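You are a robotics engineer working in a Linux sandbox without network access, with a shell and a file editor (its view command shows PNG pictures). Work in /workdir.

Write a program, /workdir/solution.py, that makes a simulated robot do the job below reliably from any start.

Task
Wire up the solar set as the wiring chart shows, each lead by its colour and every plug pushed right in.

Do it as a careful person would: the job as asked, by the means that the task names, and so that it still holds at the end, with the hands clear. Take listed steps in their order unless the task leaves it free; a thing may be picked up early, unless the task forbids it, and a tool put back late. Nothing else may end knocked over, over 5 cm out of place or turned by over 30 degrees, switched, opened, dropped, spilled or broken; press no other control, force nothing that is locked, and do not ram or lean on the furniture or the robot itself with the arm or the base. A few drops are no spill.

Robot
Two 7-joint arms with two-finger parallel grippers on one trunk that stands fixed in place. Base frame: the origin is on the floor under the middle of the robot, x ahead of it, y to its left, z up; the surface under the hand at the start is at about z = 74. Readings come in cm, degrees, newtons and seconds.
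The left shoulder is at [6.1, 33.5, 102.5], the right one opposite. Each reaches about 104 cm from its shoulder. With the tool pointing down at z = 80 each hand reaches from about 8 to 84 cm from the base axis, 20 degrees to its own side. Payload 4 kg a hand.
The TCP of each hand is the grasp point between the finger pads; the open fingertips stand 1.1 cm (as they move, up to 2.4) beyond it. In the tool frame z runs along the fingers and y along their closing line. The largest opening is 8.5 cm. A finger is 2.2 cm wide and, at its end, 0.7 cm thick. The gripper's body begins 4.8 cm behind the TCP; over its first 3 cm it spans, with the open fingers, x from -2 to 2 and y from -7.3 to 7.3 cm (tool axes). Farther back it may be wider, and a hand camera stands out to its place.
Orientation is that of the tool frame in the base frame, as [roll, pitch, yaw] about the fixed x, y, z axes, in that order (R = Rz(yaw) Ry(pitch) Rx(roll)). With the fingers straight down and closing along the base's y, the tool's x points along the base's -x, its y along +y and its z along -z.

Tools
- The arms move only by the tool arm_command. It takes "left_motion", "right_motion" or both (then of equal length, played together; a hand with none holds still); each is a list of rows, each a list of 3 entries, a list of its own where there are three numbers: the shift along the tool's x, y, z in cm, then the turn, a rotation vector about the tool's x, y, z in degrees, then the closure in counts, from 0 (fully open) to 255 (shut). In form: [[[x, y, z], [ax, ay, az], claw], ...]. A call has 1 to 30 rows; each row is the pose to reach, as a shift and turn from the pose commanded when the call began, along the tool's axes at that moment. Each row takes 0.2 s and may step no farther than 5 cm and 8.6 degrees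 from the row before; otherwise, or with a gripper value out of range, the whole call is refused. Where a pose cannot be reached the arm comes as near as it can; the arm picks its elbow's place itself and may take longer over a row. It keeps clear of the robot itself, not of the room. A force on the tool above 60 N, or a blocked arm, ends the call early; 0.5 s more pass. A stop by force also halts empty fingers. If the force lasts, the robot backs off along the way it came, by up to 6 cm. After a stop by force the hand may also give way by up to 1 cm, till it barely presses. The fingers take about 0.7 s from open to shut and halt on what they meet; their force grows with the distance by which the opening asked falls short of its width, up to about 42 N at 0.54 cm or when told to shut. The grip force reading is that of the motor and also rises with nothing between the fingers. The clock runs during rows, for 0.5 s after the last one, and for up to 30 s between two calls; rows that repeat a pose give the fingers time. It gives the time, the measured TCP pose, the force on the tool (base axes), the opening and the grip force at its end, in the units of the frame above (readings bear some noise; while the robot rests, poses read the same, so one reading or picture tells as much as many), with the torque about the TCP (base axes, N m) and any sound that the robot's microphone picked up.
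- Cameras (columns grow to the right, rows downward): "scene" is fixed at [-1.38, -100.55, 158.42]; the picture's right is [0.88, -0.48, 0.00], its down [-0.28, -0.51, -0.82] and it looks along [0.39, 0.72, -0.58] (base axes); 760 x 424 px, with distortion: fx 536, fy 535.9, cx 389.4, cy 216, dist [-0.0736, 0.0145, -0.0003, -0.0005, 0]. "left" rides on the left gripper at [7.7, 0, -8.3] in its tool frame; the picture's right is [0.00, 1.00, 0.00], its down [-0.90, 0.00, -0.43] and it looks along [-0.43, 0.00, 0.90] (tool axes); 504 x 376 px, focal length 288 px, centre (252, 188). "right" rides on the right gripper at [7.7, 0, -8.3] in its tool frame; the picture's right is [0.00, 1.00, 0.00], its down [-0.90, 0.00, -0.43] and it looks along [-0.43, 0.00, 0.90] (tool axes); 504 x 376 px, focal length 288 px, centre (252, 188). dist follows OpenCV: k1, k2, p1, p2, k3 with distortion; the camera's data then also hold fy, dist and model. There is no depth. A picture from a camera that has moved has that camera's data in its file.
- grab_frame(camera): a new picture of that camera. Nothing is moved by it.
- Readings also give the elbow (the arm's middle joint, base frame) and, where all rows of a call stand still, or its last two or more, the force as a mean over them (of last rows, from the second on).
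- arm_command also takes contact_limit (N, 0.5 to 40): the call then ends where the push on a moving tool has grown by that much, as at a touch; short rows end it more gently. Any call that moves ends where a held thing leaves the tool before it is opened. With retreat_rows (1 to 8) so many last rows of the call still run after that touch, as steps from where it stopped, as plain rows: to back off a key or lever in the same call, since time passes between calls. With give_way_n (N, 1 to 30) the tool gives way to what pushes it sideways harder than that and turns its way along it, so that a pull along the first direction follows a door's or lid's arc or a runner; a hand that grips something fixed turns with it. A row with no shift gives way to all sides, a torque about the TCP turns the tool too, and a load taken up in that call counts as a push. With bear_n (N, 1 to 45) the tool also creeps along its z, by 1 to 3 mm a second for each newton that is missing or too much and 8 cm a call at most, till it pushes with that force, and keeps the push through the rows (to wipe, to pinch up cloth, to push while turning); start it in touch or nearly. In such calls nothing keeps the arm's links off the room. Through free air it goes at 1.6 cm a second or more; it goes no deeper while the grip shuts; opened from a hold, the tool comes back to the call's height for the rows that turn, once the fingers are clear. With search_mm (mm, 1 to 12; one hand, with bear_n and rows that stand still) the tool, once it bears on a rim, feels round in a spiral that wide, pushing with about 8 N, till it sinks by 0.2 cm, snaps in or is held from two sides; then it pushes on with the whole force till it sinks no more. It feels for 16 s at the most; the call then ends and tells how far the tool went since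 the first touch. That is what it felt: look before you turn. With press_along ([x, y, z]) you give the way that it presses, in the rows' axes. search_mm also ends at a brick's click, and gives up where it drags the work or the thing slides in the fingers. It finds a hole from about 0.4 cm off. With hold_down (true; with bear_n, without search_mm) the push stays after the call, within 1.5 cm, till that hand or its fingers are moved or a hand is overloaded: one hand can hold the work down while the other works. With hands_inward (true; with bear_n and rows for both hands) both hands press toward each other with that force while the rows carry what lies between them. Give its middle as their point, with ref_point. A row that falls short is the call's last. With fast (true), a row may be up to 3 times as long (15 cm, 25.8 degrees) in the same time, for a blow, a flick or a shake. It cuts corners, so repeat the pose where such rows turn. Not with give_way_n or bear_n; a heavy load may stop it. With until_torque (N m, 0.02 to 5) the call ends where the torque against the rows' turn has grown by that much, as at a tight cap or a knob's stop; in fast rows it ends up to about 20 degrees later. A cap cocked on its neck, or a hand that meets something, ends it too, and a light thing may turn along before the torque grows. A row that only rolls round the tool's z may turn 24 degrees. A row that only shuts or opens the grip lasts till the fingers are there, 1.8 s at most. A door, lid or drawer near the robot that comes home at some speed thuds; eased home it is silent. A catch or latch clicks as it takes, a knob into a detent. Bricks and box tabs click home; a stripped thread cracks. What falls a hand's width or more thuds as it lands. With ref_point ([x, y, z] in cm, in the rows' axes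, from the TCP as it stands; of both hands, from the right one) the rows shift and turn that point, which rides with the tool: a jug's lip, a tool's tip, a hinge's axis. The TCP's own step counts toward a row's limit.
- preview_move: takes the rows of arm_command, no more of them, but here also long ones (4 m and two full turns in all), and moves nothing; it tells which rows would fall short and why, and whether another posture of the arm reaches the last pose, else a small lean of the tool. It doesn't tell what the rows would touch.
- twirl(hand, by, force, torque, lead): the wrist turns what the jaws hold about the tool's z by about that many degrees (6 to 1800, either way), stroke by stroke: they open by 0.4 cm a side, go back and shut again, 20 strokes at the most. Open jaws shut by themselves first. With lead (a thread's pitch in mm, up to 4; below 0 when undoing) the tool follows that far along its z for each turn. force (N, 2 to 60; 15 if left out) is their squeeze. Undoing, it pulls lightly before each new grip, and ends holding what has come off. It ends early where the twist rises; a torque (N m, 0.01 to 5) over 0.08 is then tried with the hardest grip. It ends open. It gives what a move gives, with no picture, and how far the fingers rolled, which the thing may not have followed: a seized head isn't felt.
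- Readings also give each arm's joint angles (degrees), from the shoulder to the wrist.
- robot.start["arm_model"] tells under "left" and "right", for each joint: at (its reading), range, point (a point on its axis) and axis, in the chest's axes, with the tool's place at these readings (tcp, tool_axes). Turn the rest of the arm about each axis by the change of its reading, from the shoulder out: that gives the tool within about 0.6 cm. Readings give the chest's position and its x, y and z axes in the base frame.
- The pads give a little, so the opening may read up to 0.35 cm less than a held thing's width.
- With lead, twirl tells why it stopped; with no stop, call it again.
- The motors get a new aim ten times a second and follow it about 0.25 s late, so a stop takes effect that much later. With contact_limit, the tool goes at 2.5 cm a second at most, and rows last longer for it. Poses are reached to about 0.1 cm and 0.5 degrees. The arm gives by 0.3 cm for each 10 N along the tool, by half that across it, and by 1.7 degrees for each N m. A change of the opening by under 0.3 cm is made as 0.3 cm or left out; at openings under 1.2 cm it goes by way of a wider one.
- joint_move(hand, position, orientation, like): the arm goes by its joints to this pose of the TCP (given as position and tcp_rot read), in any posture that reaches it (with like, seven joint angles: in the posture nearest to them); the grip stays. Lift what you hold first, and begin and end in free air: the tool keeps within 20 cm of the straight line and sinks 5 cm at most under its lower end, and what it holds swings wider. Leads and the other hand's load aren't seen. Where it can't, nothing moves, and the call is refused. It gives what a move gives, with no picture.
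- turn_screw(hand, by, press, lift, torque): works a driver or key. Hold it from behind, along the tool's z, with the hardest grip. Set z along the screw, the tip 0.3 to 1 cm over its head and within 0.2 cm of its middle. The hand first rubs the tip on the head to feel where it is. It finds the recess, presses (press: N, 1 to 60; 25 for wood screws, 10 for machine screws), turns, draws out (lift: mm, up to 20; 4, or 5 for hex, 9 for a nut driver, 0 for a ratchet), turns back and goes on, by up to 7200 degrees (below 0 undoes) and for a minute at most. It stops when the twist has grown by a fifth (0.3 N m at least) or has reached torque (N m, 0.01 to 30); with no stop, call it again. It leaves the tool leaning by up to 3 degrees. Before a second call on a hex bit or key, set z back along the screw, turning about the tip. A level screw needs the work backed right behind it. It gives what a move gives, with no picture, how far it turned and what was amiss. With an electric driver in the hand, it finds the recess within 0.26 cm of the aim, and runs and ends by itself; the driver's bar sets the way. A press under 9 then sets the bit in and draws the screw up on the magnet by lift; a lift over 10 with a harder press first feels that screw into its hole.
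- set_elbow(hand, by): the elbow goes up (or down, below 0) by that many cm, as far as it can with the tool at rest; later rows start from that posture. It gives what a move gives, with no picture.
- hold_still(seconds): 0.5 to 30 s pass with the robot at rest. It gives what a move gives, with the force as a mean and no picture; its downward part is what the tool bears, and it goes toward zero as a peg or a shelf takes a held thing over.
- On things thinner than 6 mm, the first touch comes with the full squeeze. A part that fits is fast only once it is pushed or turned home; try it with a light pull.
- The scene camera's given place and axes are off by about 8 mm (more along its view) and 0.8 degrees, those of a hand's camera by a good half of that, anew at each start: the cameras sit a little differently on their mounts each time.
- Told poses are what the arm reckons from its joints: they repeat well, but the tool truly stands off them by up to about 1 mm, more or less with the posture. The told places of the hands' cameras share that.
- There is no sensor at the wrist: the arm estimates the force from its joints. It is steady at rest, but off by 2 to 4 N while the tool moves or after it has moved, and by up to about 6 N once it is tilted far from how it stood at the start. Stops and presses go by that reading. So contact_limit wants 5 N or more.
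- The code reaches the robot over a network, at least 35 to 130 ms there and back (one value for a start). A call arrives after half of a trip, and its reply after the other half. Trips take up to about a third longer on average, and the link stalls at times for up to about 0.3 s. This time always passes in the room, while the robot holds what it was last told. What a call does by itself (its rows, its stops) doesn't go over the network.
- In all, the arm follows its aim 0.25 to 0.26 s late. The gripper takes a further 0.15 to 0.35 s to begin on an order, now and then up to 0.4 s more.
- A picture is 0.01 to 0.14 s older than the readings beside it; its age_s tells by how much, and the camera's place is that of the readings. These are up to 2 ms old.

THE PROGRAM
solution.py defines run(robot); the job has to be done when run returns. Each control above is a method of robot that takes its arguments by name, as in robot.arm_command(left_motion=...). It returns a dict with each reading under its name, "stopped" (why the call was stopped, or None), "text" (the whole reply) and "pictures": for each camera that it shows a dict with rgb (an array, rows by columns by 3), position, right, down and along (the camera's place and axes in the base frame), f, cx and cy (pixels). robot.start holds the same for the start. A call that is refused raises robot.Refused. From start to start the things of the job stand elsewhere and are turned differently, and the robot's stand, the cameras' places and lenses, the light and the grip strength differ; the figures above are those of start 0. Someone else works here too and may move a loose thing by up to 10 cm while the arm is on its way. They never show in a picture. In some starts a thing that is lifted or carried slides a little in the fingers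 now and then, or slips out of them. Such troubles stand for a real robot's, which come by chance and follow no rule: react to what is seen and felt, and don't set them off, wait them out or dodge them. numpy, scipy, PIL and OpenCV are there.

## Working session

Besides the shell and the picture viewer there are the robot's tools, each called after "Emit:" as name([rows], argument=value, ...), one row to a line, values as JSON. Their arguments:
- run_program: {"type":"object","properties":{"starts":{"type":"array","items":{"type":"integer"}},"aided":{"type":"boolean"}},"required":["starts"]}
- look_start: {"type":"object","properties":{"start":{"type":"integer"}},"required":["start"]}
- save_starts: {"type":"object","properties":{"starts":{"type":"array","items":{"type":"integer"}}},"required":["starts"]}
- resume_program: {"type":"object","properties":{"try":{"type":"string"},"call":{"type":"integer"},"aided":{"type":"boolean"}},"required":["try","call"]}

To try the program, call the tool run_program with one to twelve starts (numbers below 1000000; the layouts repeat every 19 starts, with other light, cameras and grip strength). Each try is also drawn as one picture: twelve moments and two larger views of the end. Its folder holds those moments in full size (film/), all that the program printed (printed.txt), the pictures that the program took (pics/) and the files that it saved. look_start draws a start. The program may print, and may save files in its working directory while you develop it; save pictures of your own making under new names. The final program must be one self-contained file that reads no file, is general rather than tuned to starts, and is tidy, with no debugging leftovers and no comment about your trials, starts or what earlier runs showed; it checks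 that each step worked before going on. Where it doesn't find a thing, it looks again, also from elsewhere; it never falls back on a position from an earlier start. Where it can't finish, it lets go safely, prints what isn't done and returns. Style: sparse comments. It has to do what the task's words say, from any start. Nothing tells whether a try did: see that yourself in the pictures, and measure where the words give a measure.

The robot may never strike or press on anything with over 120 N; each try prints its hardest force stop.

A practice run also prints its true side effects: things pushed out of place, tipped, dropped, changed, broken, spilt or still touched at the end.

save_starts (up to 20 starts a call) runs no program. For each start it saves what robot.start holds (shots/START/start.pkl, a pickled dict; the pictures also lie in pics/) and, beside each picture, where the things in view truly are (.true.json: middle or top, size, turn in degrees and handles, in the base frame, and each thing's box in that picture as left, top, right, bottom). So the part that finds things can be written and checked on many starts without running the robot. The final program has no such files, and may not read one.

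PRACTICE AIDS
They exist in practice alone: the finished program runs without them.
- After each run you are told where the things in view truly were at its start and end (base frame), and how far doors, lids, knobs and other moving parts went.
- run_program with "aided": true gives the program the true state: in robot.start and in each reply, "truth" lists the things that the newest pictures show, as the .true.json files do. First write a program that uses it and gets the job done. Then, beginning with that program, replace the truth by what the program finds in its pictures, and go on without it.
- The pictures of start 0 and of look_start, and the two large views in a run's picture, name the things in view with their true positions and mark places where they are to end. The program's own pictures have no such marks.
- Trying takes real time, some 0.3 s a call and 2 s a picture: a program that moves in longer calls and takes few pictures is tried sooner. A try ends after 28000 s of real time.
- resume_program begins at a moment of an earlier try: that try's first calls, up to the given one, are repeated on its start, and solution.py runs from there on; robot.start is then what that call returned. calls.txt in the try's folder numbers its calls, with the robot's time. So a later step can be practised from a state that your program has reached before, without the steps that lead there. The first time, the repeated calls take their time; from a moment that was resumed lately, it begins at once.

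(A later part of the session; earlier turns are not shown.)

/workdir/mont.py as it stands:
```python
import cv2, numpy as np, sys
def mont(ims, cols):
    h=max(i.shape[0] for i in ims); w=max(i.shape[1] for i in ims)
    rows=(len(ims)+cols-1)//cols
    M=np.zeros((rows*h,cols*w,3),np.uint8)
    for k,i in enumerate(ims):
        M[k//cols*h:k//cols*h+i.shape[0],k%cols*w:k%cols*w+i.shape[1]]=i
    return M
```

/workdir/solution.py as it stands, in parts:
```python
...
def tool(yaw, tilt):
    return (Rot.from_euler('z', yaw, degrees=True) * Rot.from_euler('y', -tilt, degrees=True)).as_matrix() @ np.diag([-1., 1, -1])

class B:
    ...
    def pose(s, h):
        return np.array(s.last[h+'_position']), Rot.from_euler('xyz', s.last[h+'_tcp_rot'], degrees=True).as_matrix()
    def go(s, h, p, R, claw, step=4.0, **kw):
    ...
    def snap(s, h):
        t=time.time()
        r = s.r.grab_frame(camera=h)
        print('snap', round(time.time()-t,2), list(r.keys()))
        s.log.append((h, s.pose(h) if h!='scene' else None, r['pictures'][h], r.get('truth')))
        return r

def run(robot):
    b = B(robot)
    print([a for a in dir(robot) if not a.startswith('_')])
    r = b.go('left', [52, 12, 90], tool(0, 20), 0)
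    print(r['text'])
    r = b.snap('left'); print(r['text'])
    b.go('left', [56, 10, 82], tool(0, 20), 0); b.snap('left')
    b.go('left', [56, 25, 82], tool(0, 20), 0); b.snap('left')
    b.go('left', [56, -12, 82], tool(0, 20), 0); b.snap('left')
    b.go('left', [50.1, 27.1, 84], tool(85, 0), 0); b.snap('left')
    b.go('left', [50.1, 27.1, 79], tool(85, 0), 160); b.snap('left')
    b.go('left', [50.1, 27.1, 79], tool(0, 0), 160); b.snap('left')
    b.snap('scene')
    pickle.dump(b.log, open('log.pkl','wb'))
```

View /workdir/view/a.png

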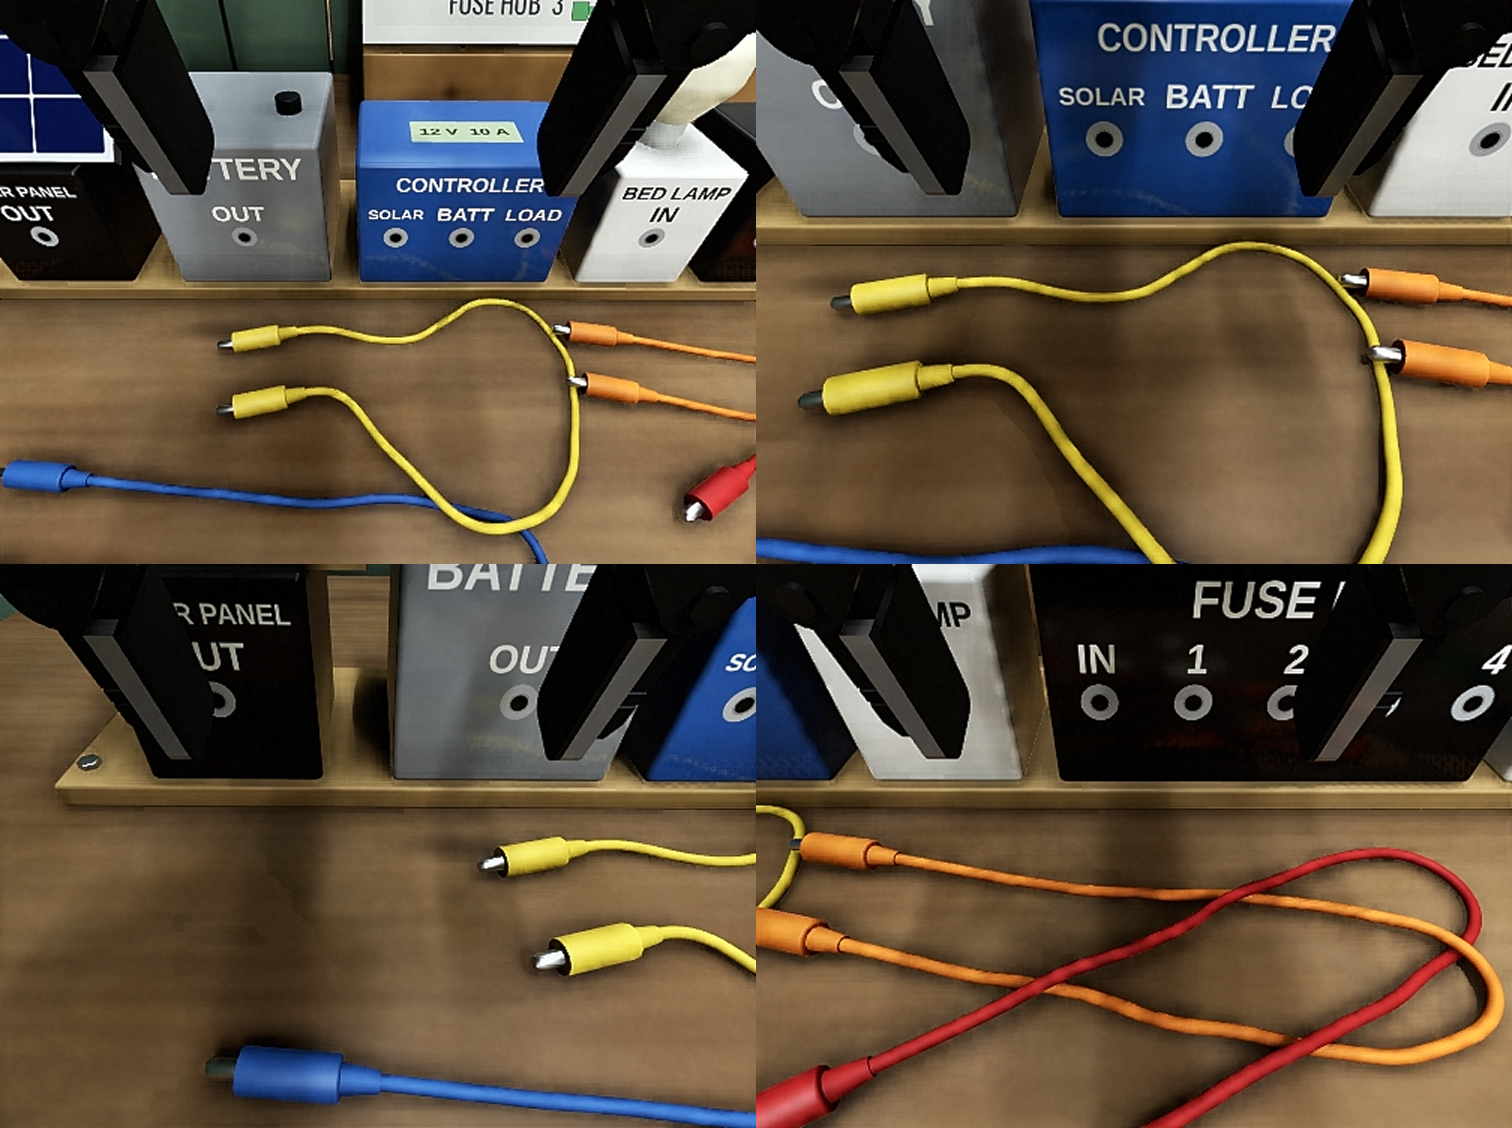

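View /workdir/view/b.png

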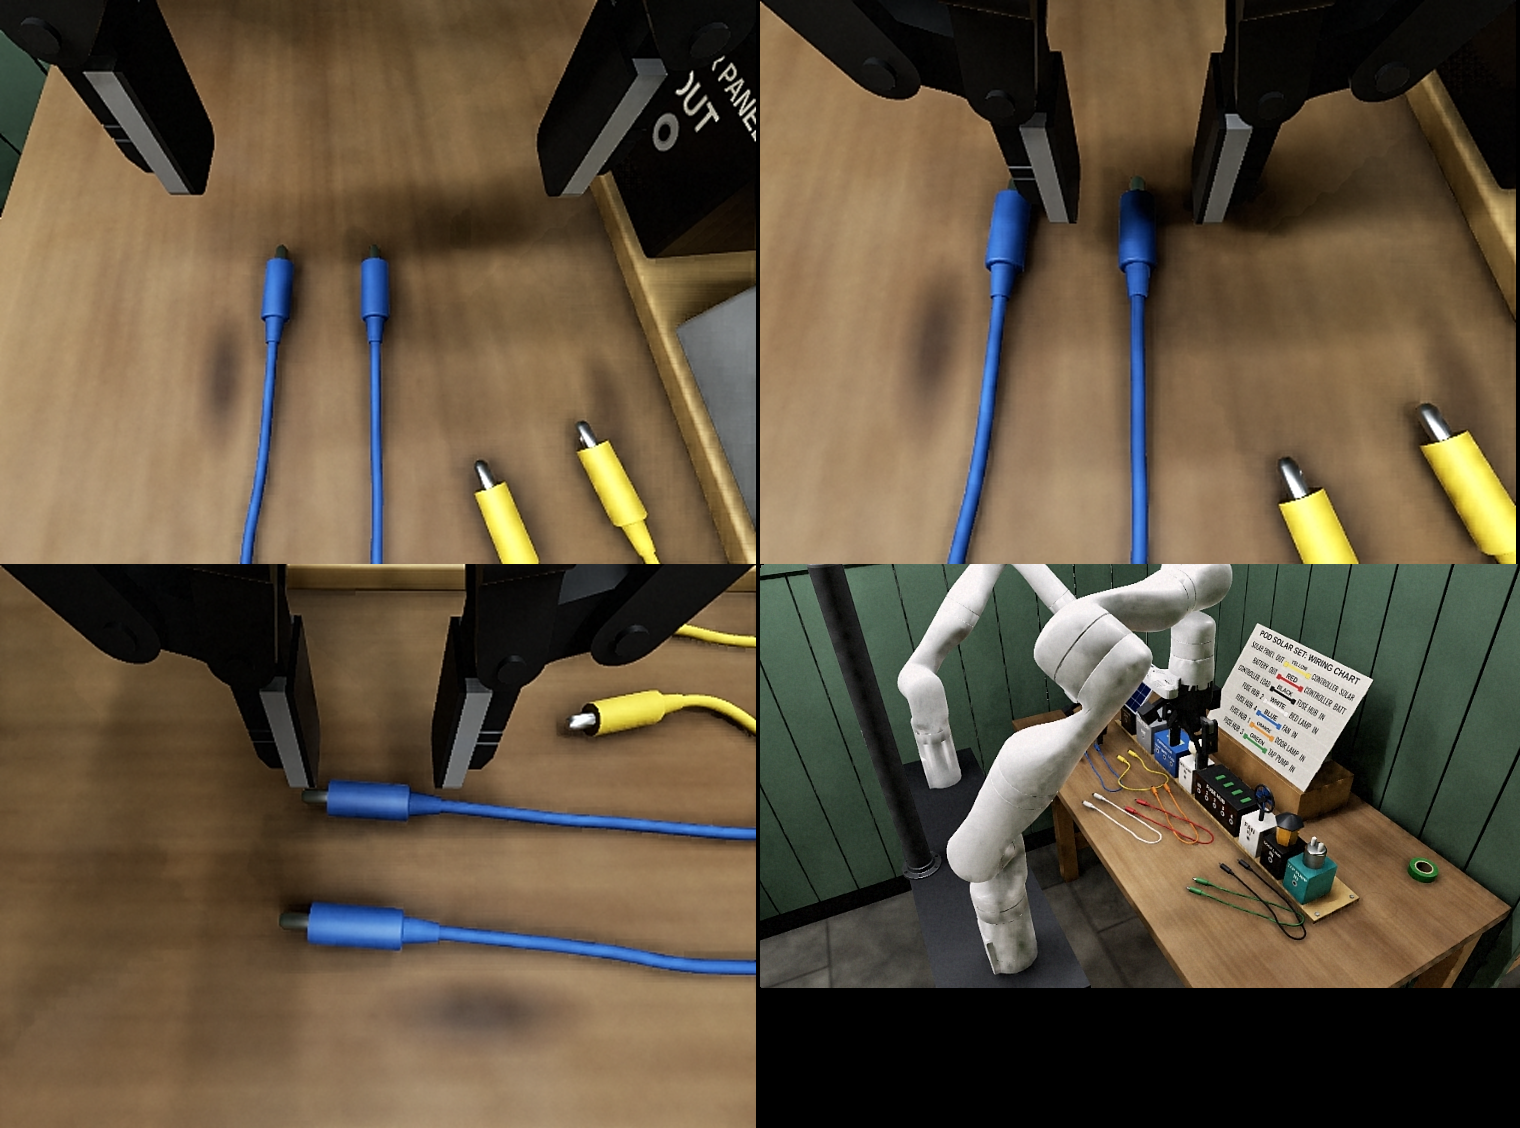

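```bash
cd /workdir; python3 - <<'E'
s=open('solution.py').read()
open('base.py','w').write(s[:s.index('def run(robot)')])
E
cat base.py > solution.py; cat >> solution.py <<'E'
def run(robot):
    b = B(robot)
    b.go('right', [35, -50, 108], tool(0, 0), 0)
    for p,y,t in [([45,25,96],0,45),([50,25,90],0,45),([48,15,92],35,40),([48,10,92],0,45),([48,20,92],-35,40),([45,0,96],0,45),([50,-5,90],0,45),([52,0,92],-40,40),([48,-10,92],30,45),([52,20,105],0,10),([52,0,105],0,10)]:
        b.go('left', p, tool(y, t), 0); b.snap('left')
    b.go('left', [35, 35, 108], tool(0, 0), 0)
    for p,y,t in [([45,-45,96],0,45),([50,-42,90],0,45),([48,-30,92],-35,40),([48,-28,92],0,45),([48,-40,92],35,40),([45,-15,96],0,45),([50,-15,90],0,45),([52,-15,92],40,40),([48,-5,92],-30,45),([52,-40,105],0,10),([52,-15,105],0,10)]:
        b.go('right', p, tool(y, t), 0); b.snap('right')
    b.go('right', [45,-25,100], tool(90,64.5), 0)
    print(robot.preview_move(left_motion=[[[0,0,10],[0,0,0],0],[[-30,-100,10],[0,0,0],0]]))
    print(robot.preview_move(left_motion=[[[0,0,10],[0,0,0],0],[[0,0,10],[0,0,170],0]]))
    print(robot.preview_move(left_motion=[[[0,0,10],[0,0,0],0],[[0,0,10],[0,0,-170],0],[[0,0,10],[0,0,-300],0]]))
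    b.go('left', [45, 0, 90], tool(0, 0), 200); b.snap('right'); b.log.append(('other', b.pose('left'), None, None))
    b.go('left', [45, 0, 90], tool(90, 0), 200); b.snap('right'); b.log.append(('other', b.pose('left'), None, None))
    b.go('left', [45, 0, 90], tool(90, 0), 150); b.snap('right'); b.log.append(('other', b.pose('left'), None, None))
    b.go('left', [45, -12, 92], tool(90, 0), 200); b.snap('right'); b.log.append(('other', b.pose('left'), None, None))
    b.go('left', [45, -12, 92], tool(0, 0), 200); b.snap('right'); b.log.append(('other', b.pose('left'), None, None))
    b.snap('scene')
    pickle.dump(b.log, open('log.pkl','wb'))
E
```

```text
(no output)
```

Emit:
run_program(starts=[0])

```text
start 0: the program ran to its end; ended at 70 s after 61 calls; force stops 0; side effects: none; picture: runs/003_start0/film.png
truly, at the start (base frame, cm): yellow lead middle [55.1, 7.5, 74.3]; yellow plug middle [53.9, 17.8, 74.6], turned 19.0 degrees; yellow plug middle [58.0, 18.8, 74.6], turned -170.0 degrees; red lead middle [53.1, -15.4, 74.5]; red plug middle [45.4, -4.7, 74.6], turned 27.0 degrees; red plug middle [49.4, -3.3, 74.6], turned 14.0 degrees; black lead middle [57.6, -46.8, 74.5]; black plug middle [54.7, -33.7, 74.6], turned -170.0 degrees; black plug middle [59.2, -34.6, 74.6], turned -172.0 degrees; white lead middle [43.1, -8.6, 74.2]; white plug middle [36.7, 2.4, 74.6], turned -164.0 degrees; white plug middle [40.5, 4.2, 74.6], turned 35.0 degrees; blue lead middle [47.0, 14.5, 74.3]; blue plug middle [46.0, 27.5, 74.6], turned 168.0 degrees; blue plug middle [50.1, 27.1, 74.6], turned 98.0 degrees; orange lead middle [54.3, -13.3, 74.3]
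truly, at the end (base frame, cm): yellow lead middle [55.1, 7.5, 74.3]; yellow plug middle [53.9, 17.8, 74.6], turned 19.0 degrees; yellow plug middle [58.0, 18.8, 74.6], turned -170.0 degrees; red lead middle [53.1, -15.4, 74.5]; red plug middle [45.4, -4.7, 74.6], turned 27.0 degrees; red plug middle [49.4, -3.3, 74.6], turned 14.0 degrees; black lead middle [57.6, -46.8, 74.5]; black plug middle [54.7, -33.7, 74.6], turned -170.0 degrees; black plug middle [59.2, -34.6, 74.6], turned -172.0 degrees; white lead middle [43.1, -8.6, 74.2]; white plug middle [36.7, 2.4, 74.6], turned -164.0 degrees; white plug middle [40.5, 4.2, 74.6], turned 35.0 degrees; blue lead middle [47.0, 14.5, 74.3]; blue plug middle [46.0, 27.5, 74.6], turned 168.0 degrees; blue plug middle [50.1, 27.1, 74.6], turned 98.0 degrees; orange lead middle [54.3, -13.3, 74.3]
.05] [-179.8, 40.1, -139.7] None [-1.2, -1.1, -0.1] 8.51
snap 0.47 ['stopped', 'text', 'taken', 'pictures']
go right [48. -5. 92.] 9 wall 1.91 t 48.5 [] [47.94, -5.0, 91.96] [-179.8, 44.9, 150.2] None [0.9, -0.7, -0.2] 8.51
snap 0.72 ['stopped', 'text', 'taken', 'pictures']
go right [ 52. -40. 105.] 10 wall 2.19 t 51.4 [] [51.98, -40.07, 104.87] [179.6, 10.1, 180.0] None [-0.2, -0.8, -0.1] 8.51
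snap 0.48 ['stopped', 'text', 'taken', 'pictures']
go right [ 52. -15. 105.] 7 wall 1.47 t 53.4 [] [52.13, -14.9, 104.93] [-179.7, 9.9, 179.8] None [0.8, -0.9, -0.3] 8.51
snap 0.45 ['stopped', 'text', 'taken', 'pictures']
go right [ 45. -25. 100.] 13 wall 2.83 t 57.0 [] [45.92, -23.47, 100.82] [169.2, 57.0, -112.2] None [-1.5, -1.0, -1.4] 8.51
{'stopped': None, 'text': 'left hand would fall short: row 2 (row 2: joint 4 at its end (1 is at the shoulder); short by 48.3 cm and 0.0 degrees; no clear posture reaches the last pose from here)', 'left hand would fall short': 'row 2 (row 2: joint 4 at its end (1 is at the shoulder); short by 48.3 cm and 0.0 degrees; no clear posture reaches the last pose from here)', 'pictures': {}}
{'stopped': None, 'text': 'left hand would fall short: row 2 (row 2: joint 6, 7 at its end (1 is at the shoulder); short by 0.2 cm and 88.0 degrees; another posture of the arm reaches the last pose)', 'left hand would fall short': 'row 2 (row 2: joint 6, 7 at its end (1 is at the shoulder); short by 0.2 cm and 88.0 degrees; another posture of the arm reaches the last pose)', 'pictures': {}}
{'stopped': None, 'text': 'every row is in reach', 'every row is in reach': '', 'pictures': {}}
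go left [45.  0. 90.] 11 wall 2.73 t 60.7 [] [44.92, 0.06, 90.08] [179.9, 0.1, 179.9] None [0.4, 1.7, -0.3] 1.88
snap 0.54 ['stopped', 'text', 'taken', 'pictures']
go left [45.  0. 90.] 12 wall 2.63 t 64.5 [] [44.93, -0.04, 89.86] [179.9, 0.0, -89.9] None [1.2, 1.5, -0.4] 1.88
snap 0.66 ['stopped', 'text', 'taken', 'pictures']
go left [45.  0. 90.] 1 wall 0.98 t 65.8 [] [45.05, 0.02, 90.03] [179.9, 0.0, -89.9] None [1.3, 0.3, 0.4] 3.46
snap 0.43 ['stopped', 'text', 'taken', 'pictures']
go left [ 45. -12.  92.] 4 wall 1.04 t 67.3 [] [44.88, -12.03, 92.0] [179.9, 0.1, -89.9] None [1.5, 2.5, -0.9] 1.88
snap 0.41 ['stopped', 'text', 'taken', 'pictures']
go left [ 45. -12.  92.] 12 wall 2.15 t 70.3 [] [45.12, -12.03, 91.99] [-179.7, 0.0, 179.9] None [0.5, 1.8, -0.6] 1.88
snap 0.63 ['stopped', 'text', 'taken', 'pictures']
snap 0.6 ['stopped', 'text', 'taken', 'pictures']
```

```bash
cd /workdir; python3 -c "
from mont import *
import pickle
L=pickle.load(open('runs/003_start0/log.pkl','rb'))
P=[l for l in L if l[0]!='other']
ims=[l[2]['rgb'][::-1,::-1,::-1] for l in P]
cv2.imwrite('view/a.png',mont([ims[i] for i in [0,1,2,3,4,6,11,12,14,16,9,20]],4))
cv2.imwrite('view/b.png',mont([cv2.resize(ims[i],None,fx=1.4,fy=1.4,interpolation=cv2.INTER_CUBIC) for i in [22,23,25,26]],2))
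"; grep -c . runs/003_start0/printed.txt; grep ^go runs/003_start0/printed.txt | cut -c1-140 | head -26
```

```text
61
go right [ 35. -50. 108.] 5 wall 1.72 t 2.3 [] [35.03, -49.99, 107.99] [180.0, 0.0, 179.9] None [0.7, 0.8, -0.1] 8.51
go left [45. 25. 96.] 6 wall 2.6 t 5.8 [] [44.99, 25.03, 96.02] [179.7, 44.9, 179.7] None [0.3, 1.9, -1.7] 8.51
go left [50. 25. 90.] 2 wall 0.81 t 6.9 [] [50.01, 24.95, 89.99] [-180.0, 45.0, 179.9] None [0.6, 2.3, -1.0] 8.51
go left [48. 15. 92.] 5 wall 1.74 t 9.1 [] [48.01, 15.02, 92.06] [-179.9, 40.0, -144.7] None [2.0, 2.5, 0.7] 8.51
go left [48. 10. 92.] 5 wall 1.3 t 10.7 [] [47.96, 9.98, 92.02] [-179.8, 45.3, 179.9] None [1.8, 1.6, -0.9] 8.51
go left [48. 20. 92.] 5 wall 1.31 t 12.6 [] [47.97, 20.04, 91.97] [-179.8, 39.7, 145.2] None [1.8, 1.6, -1.6] 8.51
go left [45.  0. 96.] 6 wall 1.74 t 14.8 [] [45.09, -0.03, 96.02] [-179.8, 44.9, -179.5] None [1.4, 2.5, -1.4] 8.51
go left [50. -5. 90.] 3 wall 0.91 t 16.1 [] [49.96, -5.01, 89.99] [179.4, 45.2, 179.4] None [-0.3, 1.8, -0.9] 8.51
go left [52.  0. 92.] 6 wall 1.48 t 18.0 [] [52.03, 0.03, 92.0] [-179.6, 40.1, 140.2] None [0.3, 1.4, -2.0] 8.51
go left [ 48. -10.  92.] 9 wall 1.79 t 20.5 [] [47.99, -10.02, 92.02] [-179.7, 45.1, -149.8] None [0.8, 2.8, -1.0] 8.51
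go left [ 52.  20. 105.] 9 wall 2.32 t 23.7 [] [52.02, 19.87, 105.08] [179.9, 10.0, 180.0] None [1.3, 2.7, -0.9] 8.51
go left [ 52.   0. 105.] 5 wall 1.69 t 26.1 [] [52.03, 0.18, 105.03] [179.9, 10.0, -179.9] None [1.0, 2.6, -0.7] 8.51
go left [ 35.  35. 108.] 10 wall 2.57 t 29.4 [] [35.15, 34.97, 107.96] [-179.9, 0.0, 179.9] None [0.5, 1.7, -0.4] 8.51
go right [ 45. -45.  96.] 6 wall 2.52 t 32.5 [] [44.89, -45.07, 96.0] [-179.6, 45.1, -179.4] None [-0.9, 0.0, 0.3] 8.51
go right [ 50. -42.  90.] 3 wall 0.95 t 33.8 [] [50.0, -41.96, 90.01] [-179.9, 45.1, 180.0] None [-1.3, -0.8, 1.1] 8.51
go right [ 48. -30.  92.] 5 wall 1.29 t 35.5 [] [48.02, -30.03, 92.08] [179.7, 39.8, 144.5] None [0.4, -0.8, -0.5] 8.51
go right [ 48. -28.  92.] 5 wall 1.15 t 37.1 [] [48.03, -28.05, 92.04] [179.7, 44.7, 179.9] None [0.3, 0.5, -0.2] 8.51
go right [ 48. -40.  92.] 5 wall 2.03 t 39.8 [] [47.95, -39.99, 92.02] [-179.8, 40.1, -144.8] None [-1.6, -0.2, -0.9] 8.51
go right [ 45. -15.  96.] 7 wall 2.22 t 42.8 [] [45.03, -14.99, 95.9] [-179.8, 45.0, 179.9] None [0.4, -1.0, 0.5] 8.51
go right [ 50. -15.  90.] 2 wall 0.73 t 43.9 [] [49.97, -14.87, 90.03] [-179.9, 45.0, -179.9] None [0.0, -1.4, 0.3] 8.51
go right [ 52. -15.  92.] 6 wall 1.5 t 45.9 [] [52.03, -15.04, 92.05] [-179.8, 40.1, -139.7] None [-1.2, -1.1, -0.1] 8.51
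go right [48. -5. 92.] 9 wall 1.91 t 48.5 [] [47.94, -5.0, 91.96] [-179.8, 44.9, 150.2] None [0.9, -0.7, -0.2] 8.51
go right [ 52. -40. 105.] 10 wall 2.19 t 51.4 [] [51.98, -40.07, 104.87] [179.6, 10.1, 180.0] None [-0.2, -0.8, -0.1] 8.51
go right [ 52. -15. 105.] 7 wall 1.47 t 53.4 [] [52.13, -14.9, 104.93] [-179.7, 9.9, 179.8] None [0.8, -0.9, -0.3] 8.51
go right [ 45. -25. 100.] 13 wall 2.83 t 57.0 [] [45.92, -23.47, 100.82] [169.2, 57.0, -112.2] None [-1.5, -1.0, -1.4] 8.51
go left [45.  0. 90.] 11 wall 2.73 t 60.7 [] [44.92, 0.06, 90.08] [179.9, 0.1, 179.9] None [0.4, 1.7, -0.3] 1.88
```

View /workdir/view/a.png

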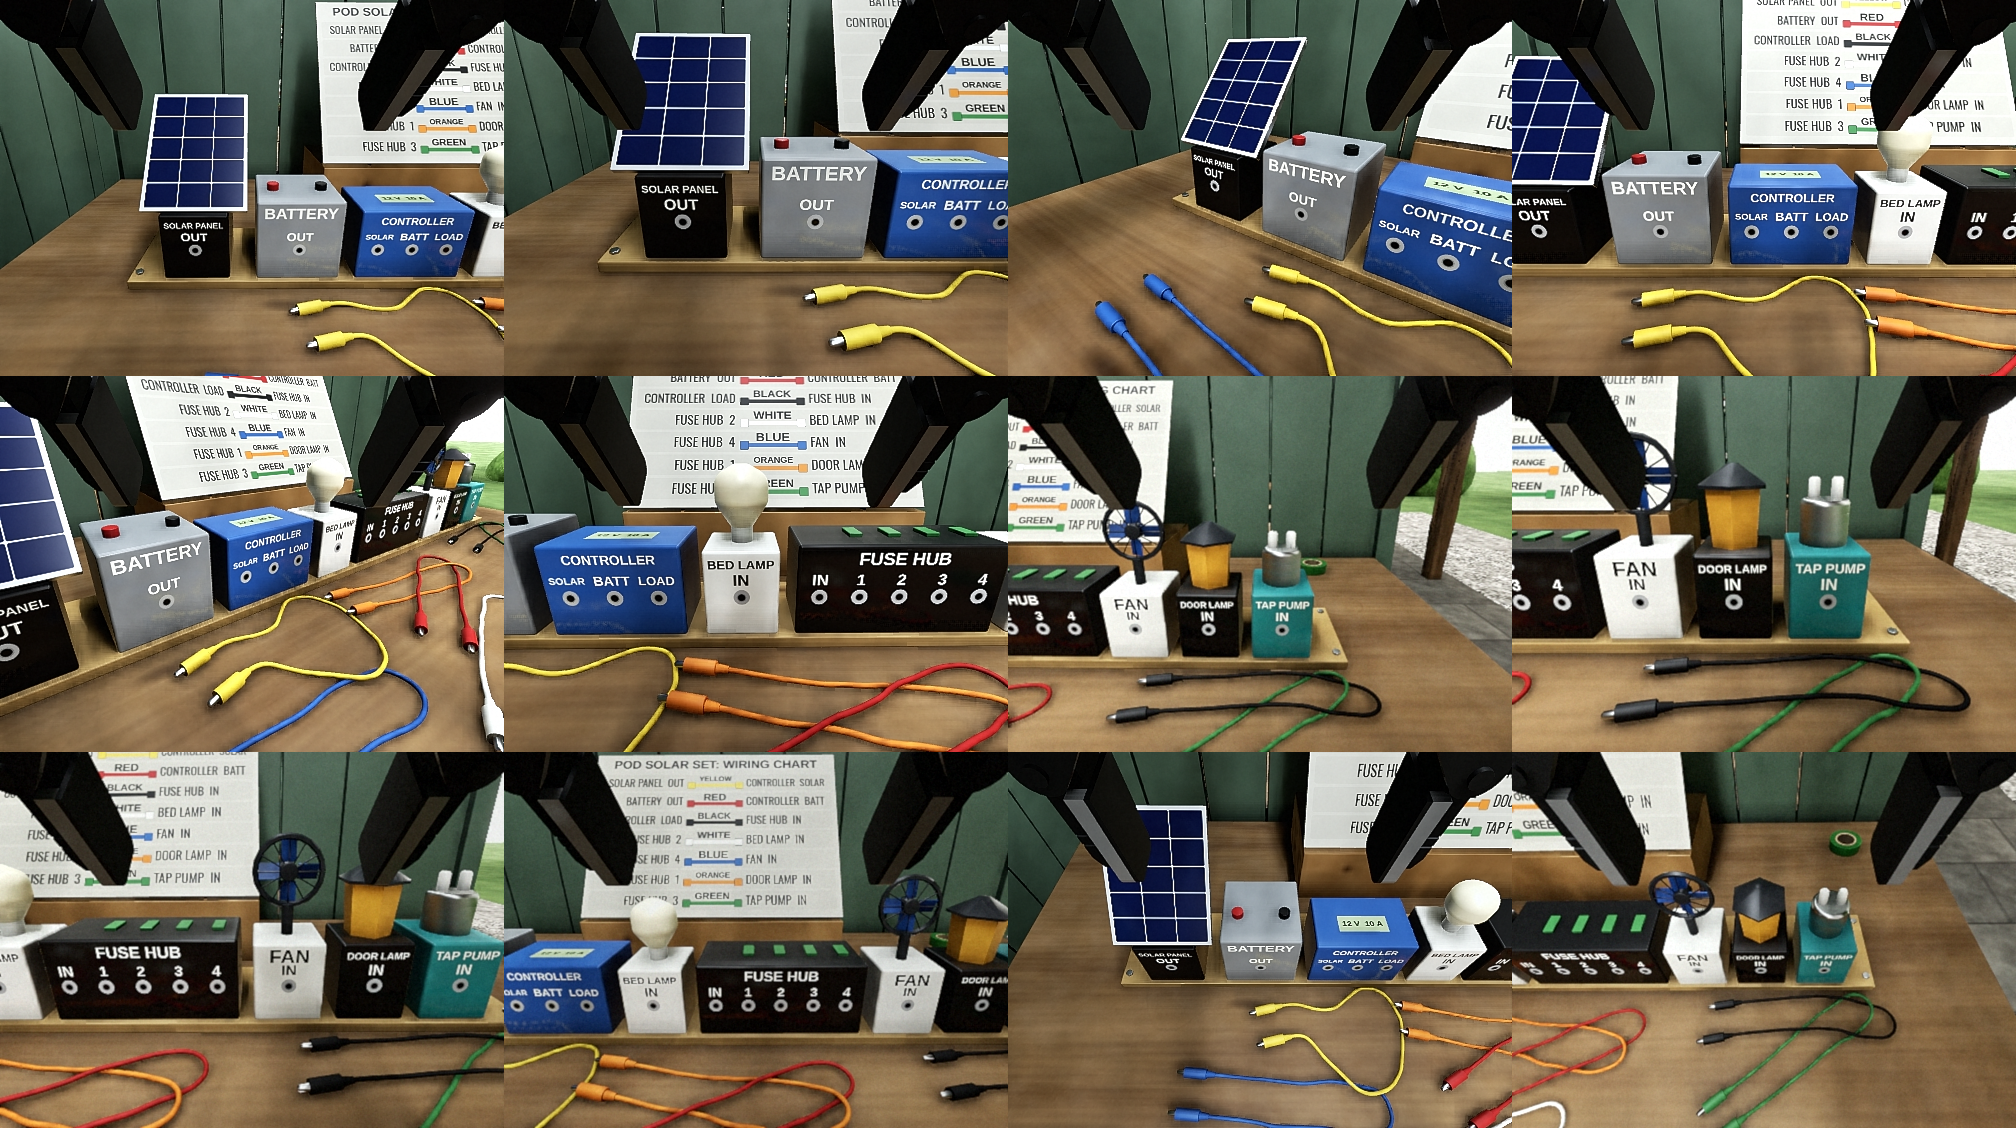

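View /workdir/view/b.png

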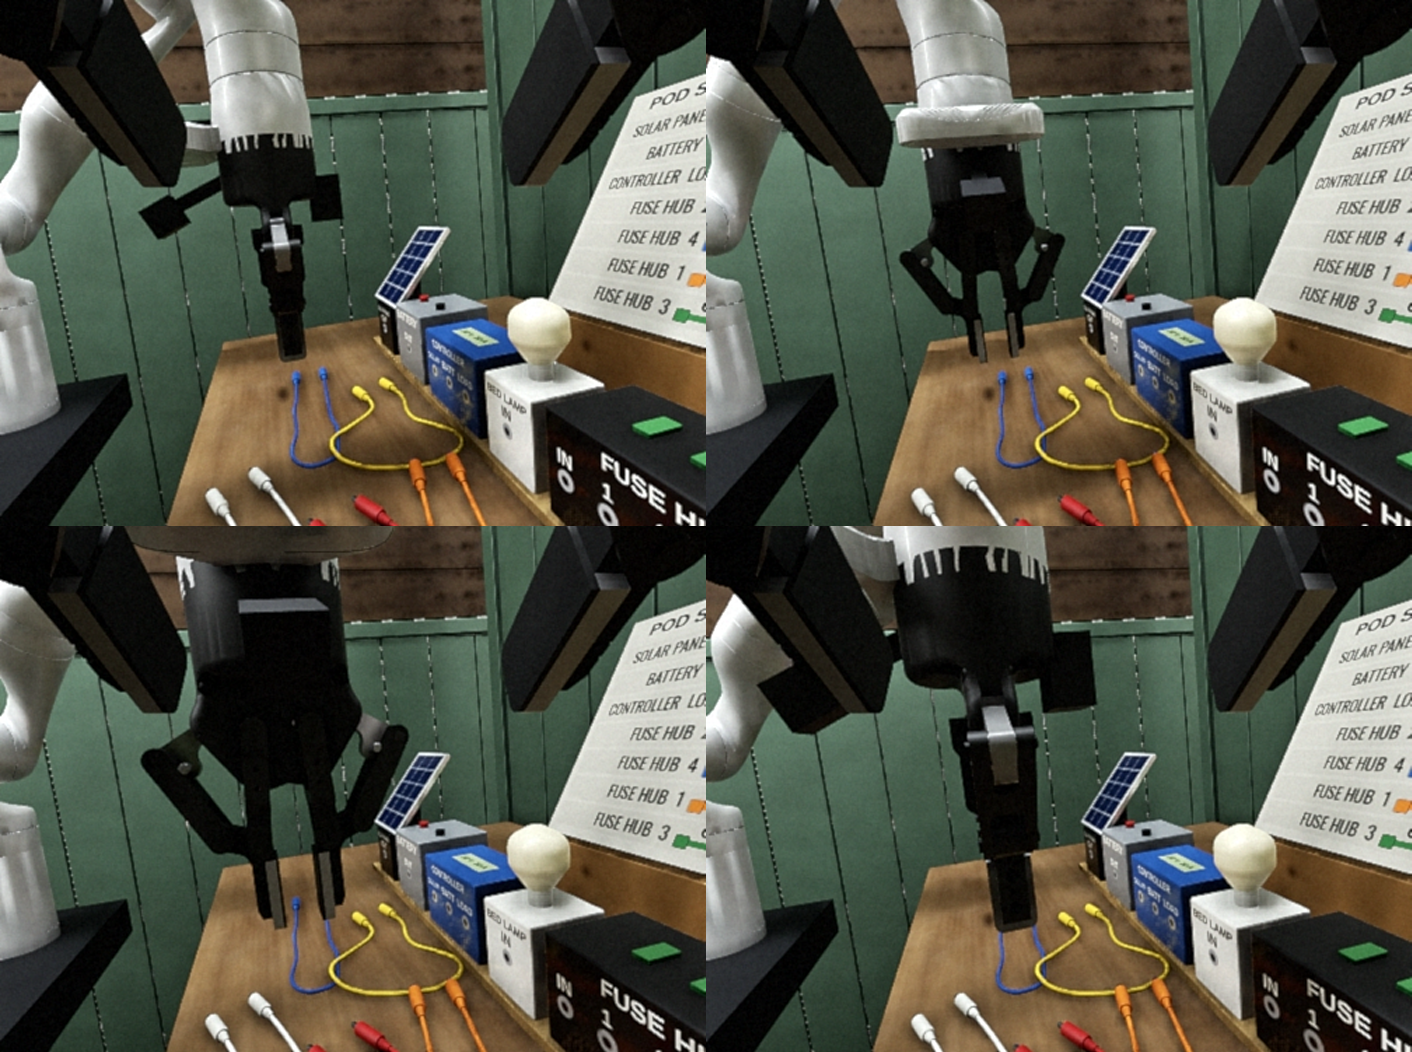

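```bash
cd /workdir; cat > ba0.py <<'E'
import pickle, numpy as np, cv2
from scipy.optimize import least_squares
from scipy.spatial.transform import Rotation as Rot
from mont import mont
L=[l for l in pickle.load(open('runs/003_start0/log.pkl','rb')) if l[0]!='other'][:22]
def C(p): return np.array([p['right'],p['down'],p['along']]).T
for l in L[:3]+L[11:14]:
    p,R=l[1]; print(l[0],R.T@(l[2]['position']-p), Rot.from_matrix(R.T@C(l[2])).as_rotvec(degrees=True))
def ray(pic,u,v): return C(pic)@np.array([(u-252)/pic['f'],(v-188)/pic['f'],1])
def fl(u,v): return 503-u,375-v
# rough triangulation of solar socket from views 0 and 1,2
def tri(obs):
    A=np.zeros((3,3));b=np.zeros(3)
    for i,u,v in obs:
        d=ray(L[i][2],*fl(u,v)); d/=np.linalg.norm(d); M=np.eye(3)-np.outer(d,d); A+=M; b+=M@L[i][2]['position']
    return np.linalg.solve(A,b)
S=tri([(0,195,250),(1,683-504,221),(2,1215-1008,185)]); print(S)
B=tri([(0,299,250),(1,817-504,221),(2,1301-1008,214),(3,1660-1512,231),(4,167,602-376)]); print(B)
def onx(i,u,v,x):
    d=ray(L[i][2],*fl(u,v)); o=L[i][2]['position']; return o+d*(x-o[0])/d[0]
for u in [571,615,659,741,819,860,900,939,979]: print(onx(6,u-504,597-376,B[0]))
for u in [1641,1734,1828]: print(onx(12,u-1512,602-376,B[0]))
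E
python3 ba0.py
```

```text
left [ 7.63638589 -0.15562437 -8.24599245] [-19.97850984 -19.94616399  88.30640372]
left [ 7.63658072 -0.14958239 -8.23055041] [-20.06766916 -19.95000915  88.31884227]
left [ 7.62450428 -0.17327814 -8.22499904] [-19.9321976  -20.00770232  88.32799408]
right [ 7.84862294 -0.03830687 -8.42851414] [-19.97521822 -19.95751367  88.37150913]
right [ 7.83421181 -0.03468536 -8.41406693] [-20.03587026 -19.95047066  88.3235038 ]
right [ 7.86290672e+00  7.46077473e-03 -8.42551139e+00] [-20.06867063 -19.95684823  88.32721741]
[61.98386531 31.23563006 79.00709183]
[61.70153402 19.56016866 79.09739857]
[61.70153402 11.08481177 79.27225841]
[61.70153402  7.21958969 79.24244079]
[61.70153402  3.35006091 79.21258996]
[61.70153402 -3.87285037 79.15687001]
[ 61.70153402 -10.75737155  79.10376052]
[ 61.70153402 -14.38162476  79.07580183]
[ 61.70153402 -17.92111899  79.04849699]
[ 61.70153402 -21.37559006  79.02184805]
[ 61.70153402 -24.92219572  78.99448835]
[ 61.70153402 -31.05012891  78.50580087]
[ 61.70153402 -39.39378988  78.51831636]
[ 61.70153402 -47.82716763  78.53096643]
```

```bash
cd /workdir; cat > ba1.py <<'E'
import pickle, numpy as np, cv2
from scipy.optimize import least_squares
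from scipy.spatial.transform import Rotation as Rot
from mont import mont
L=[l for l in pickle.load(open('runs/003_start0/log.pkl','rb')) if l[0]!='other'][:22]
def C(p): return np.array([p['right'],p['down'],p['along']]).T
def proj(pic,X,cal):
    q=(X-pic['position'])@C(pic)
    q=(q-cal[:3])@Rot.from_rotvec(cal[3:6],degrees=True).as_matrix()
    return q[...,:2]/q[...,2:]*pic['f']*(1+cal[6]/100)+[251.5,187.5]
ys=[31.2,19.5,11,7.2,3.4,-3.9,-10.8,-14.4,-17.9,-21.4,-24.9,-31.5,-39.8,-48.2]
S=np.array([[61.7,y,79.0] for y in ys])
cal={'left':np.zeros(7),'right':np.zeros(7)}
res=0.04
def patch(pic,X,cal,half):
    g=np.arange(-half,half+1e-6,res); a,b=np.meshgrid(g,g)
    P=X+np.stack([0*a,-a,-b],-1); uv=proj(pic,P,cal).astype(np.float32)
    return cv2.remap(pic['rgb'],uv[...,0],uv[...,1],cv2.INTER_CUBIC),g
def find(pic,X,cal,rng):
    uv=proj(pic,X,cal)
    if not(15<uv[0]<489 and 12<uv[1]<364) or (X-pic['position'])@pic['along']<5: return
    im,g=patch(pic,X,cal,rng+0.6); im=im.astype(np.float32).mean(2)
    t=np.arange(-0.6,0.6+1e-6,res); r=np.hypot(*np.meshgrid(t,t))
    T=cv2.GaussianBlur(np.clip((r-0.3)/res+.5,0,1).astype(np.float32),(0,0),1.5); M=(r<0.54).astype(np.float32)
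    sc=np.nan_to_num(cv2.matchTemplate(im,T,cv2.TM_CCOEFF_NORMED,mask=M),posinf=0,neginf=0)
    i,j=np.unravel_index(sc.argmax(),sc.shape)
    if sc[i,j]<0.85 or min(i,j)==0 or max(i,j)==len(sc)-1: return
    di=.5*(sc[i-1,j]-sc[i+1,j])/(sc[i-1,j]-2*sc[i,j]+sc[i+1,j]); dj=.5*(sc[i,j-1]-sc[i,j+1])/(sc[i,j-1]-2*sc[i,j]+sc[i,j+1])
    Y=X+[0,-((j+dj)*res-rng),-((i+di)*res-rng)]
    return proj(pic,Y,cal),sc[i,j]
for it,rng in enumerate([1.0,0.8,0.4,0.4]):
    obs=[]
    for n,(h,_,pic,_) in enumerate(L):
        for k in range(14):
            if np.linalg.norm(S[k]-pic['position'])>45: continue
            o=find(pic,S[k],cal[h],rng)
            if o: obs.append((n,k,o[0],o[1]))
    def f(x):
        c={'left':x[:7],'right':x[7:14]}; P=x[14:].reshape(-1,3)
        return np.r_[np.concatenate([proj(L[n][2],P[k],c[L[n][0]])-uv for n,k,uv,_ in obs]),x[:14]*0.1]
    r=least_squares(f,np.r_[cal['left'],cal['right'],S.ravel()],loss='soft_l1',f_scale=0.5)
    cal={'left':r.x[:7],'right':r.x[7:14]}; S=r.x[14:].reshape(-1,3)
    e=r.fun[:-14].reshape(-1,2); print(len(obs),np.median(np.linalg.norm(e,axis=1)),np.sqrt((e**2).mean()))
np.set_printoptions(precision=3,suppress=True)
print(cal); print(S); print(S[0,1]-S[:,1])
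for n in range(22):
    m=[i for i,o in enumerate(obs) if o[0]==n]
    if m: print(n,len(m),e[m].mean(0),e[m].std(0), np.round([obs[i][3] for i in m],2))
pickle.dump((cal,S),open('cal0.pkl','wb'))
ims=[cv2.resize(patch(L[n][2],S[k],cal[L[n][0]],1.2)[0][:,:,::-1],None,fx=2,fy=2) for n,k,_,_ in obs[::2]]
cv2.imwrite('view/a.png',mont(ims,12))
E
python3 ba1.py
```

```text
152 0.31906067498331425 0.24560451023562102
154 0.3177383996842167 0.24586932705023082
154 0.316095897976 0.24576577884981268
154 0.31621533063323404 0.24579191859761187
{'left': array([ 0.163,  0.08 ,  0.641,  0.364, -0.373, -0.18 , -0.352]), 'right': array([-0.13 ,  0.287,  1.365, -0.072,  0.311,  0.168, -0.085])}
[[ 61.864  31.148  79.002]
 [ 61.875  19.621  79.012]
 [ 61.874  10.914  79.039]
 [ 61.875   7.114  79.041]
 [ 61.888   3.308  79.045]
 [ 61.902  -3.889  79.046]
 [ 61.921 -10.69   79.041]
 [ 61.913 -14.196  79.049]
 [ 61.919 -17.702  79.046]
 [ 61.921 -21.207  79.046]
 [ 61.92  -24.705  79.044]
 [ 61.89  -31.419  79.062]
 [ 61.911 -39.42   79.047]
 [ 61.897 -47.435  79.049]]
[ 0.    11.527 20.235 24.034 27.84  35.038 41.839 45.344 48.851 52.356
 55.853 62.567 70.568 78.584]
0 5 [0.205 0.33 ] [0.047 0.028] [0.96 0.97 0.97 0.96 0.96]
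1 4 [-0.148  0.08 ] [0.033 0.095] [0.96 0.96 0.96 0.96]
2 4 [ 0.32  -0.279] [0.047 0.067] [0.95 0.96 0.96 0.96]
3 7 [-0.279  0.212] [0.054 0.094] [0.97 0.96 0.96 0.96 0.97 0.97 0.97]
4 5 [0.227 0.44 ] [0.044 0.029] [0.96 0.96 0.96 0.95 0.96]
5 10 [-0.094  0.093] [0.056 0.062] [0.97 0.97 0.96 0.95 0.97 0.97 0.97 0.97 0.97 0.96]
6 9 [-0.361 -0.214] [0.133 0.047] [0.96 0.96 0.96 0.96 0.97 0.98 0.98 0.97 0.97]
7 8 [0.065 0.371] [0.05  0.097] [0.96 0.95 0.97 0.96 0.97 0.96 0.96 0.96]
8 9 [ 0.164 -0.316] [0.092 0.064] [0.95 0.96 0.97 0.95 0.97 0.96 0.96 0.97 0.96]
9 6 [ 0.081 -0.134] [0.055 0.037] [0.95 0.95 0.95 0.96 0.95 0.96]
10 9 [ 0.134 -0.27 ] [0.075 0.043] [0.95 0.95 0.94 0.94 0.95 0.95 0.95 0.95 0.96]
11 5 [-0.036  0.23 ] [0.029 0.067] [0.98 0.99 0.99 0.98 0.98]
12 4 [0.011 0.164] [0.036 0.087] [0.99 0.99 0.99 0.99]
13 5 [-0.359 -0.365] [0.198 0.044] [0.99 0.99 0.99 0.98 0.97]
14 8 [0.117 0.024] [0.129 0.032] [0.99 0.99 0.99 0.99 0.99 0.99 0.99 0.99]
15 7 [-0.208  0.173] [0.089 0.056] [0.97 0.97 0.97 0.98 0.98 0.99 0.98]
16 10 [-0.123 -0.276] [0.075 0.052] [0.98 0.99 0.99 0.98 0.98 0.98 0.98 0.98 0.99 0.98]
17 8 [0.452 0.016] [0.132 0.044] [0.98 0.99 0.99 0.99 0.99 0.99 0.99 0.99]
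18 8 [-0.112  0.148] [0.093 0.208] [0.95 0.96 0.97 0.98 0.98 0.99 0.99 0.99]
19 8 [ 0.074 -0.421] [0.077 0.212] [0.98 0.99 0.99 0.99 0.98 0.98 0.98 0.96]
20 6 [0.151 0.058] [0.108 0.124] [0.95 0.95 0.95 0.96 0.96 0.96]
21 9 [-0.089  0.252] [0.065 0.072] [0.95 0.94 0.96 0.97 0.96 0.97 0.97 0.96 0.96]
```

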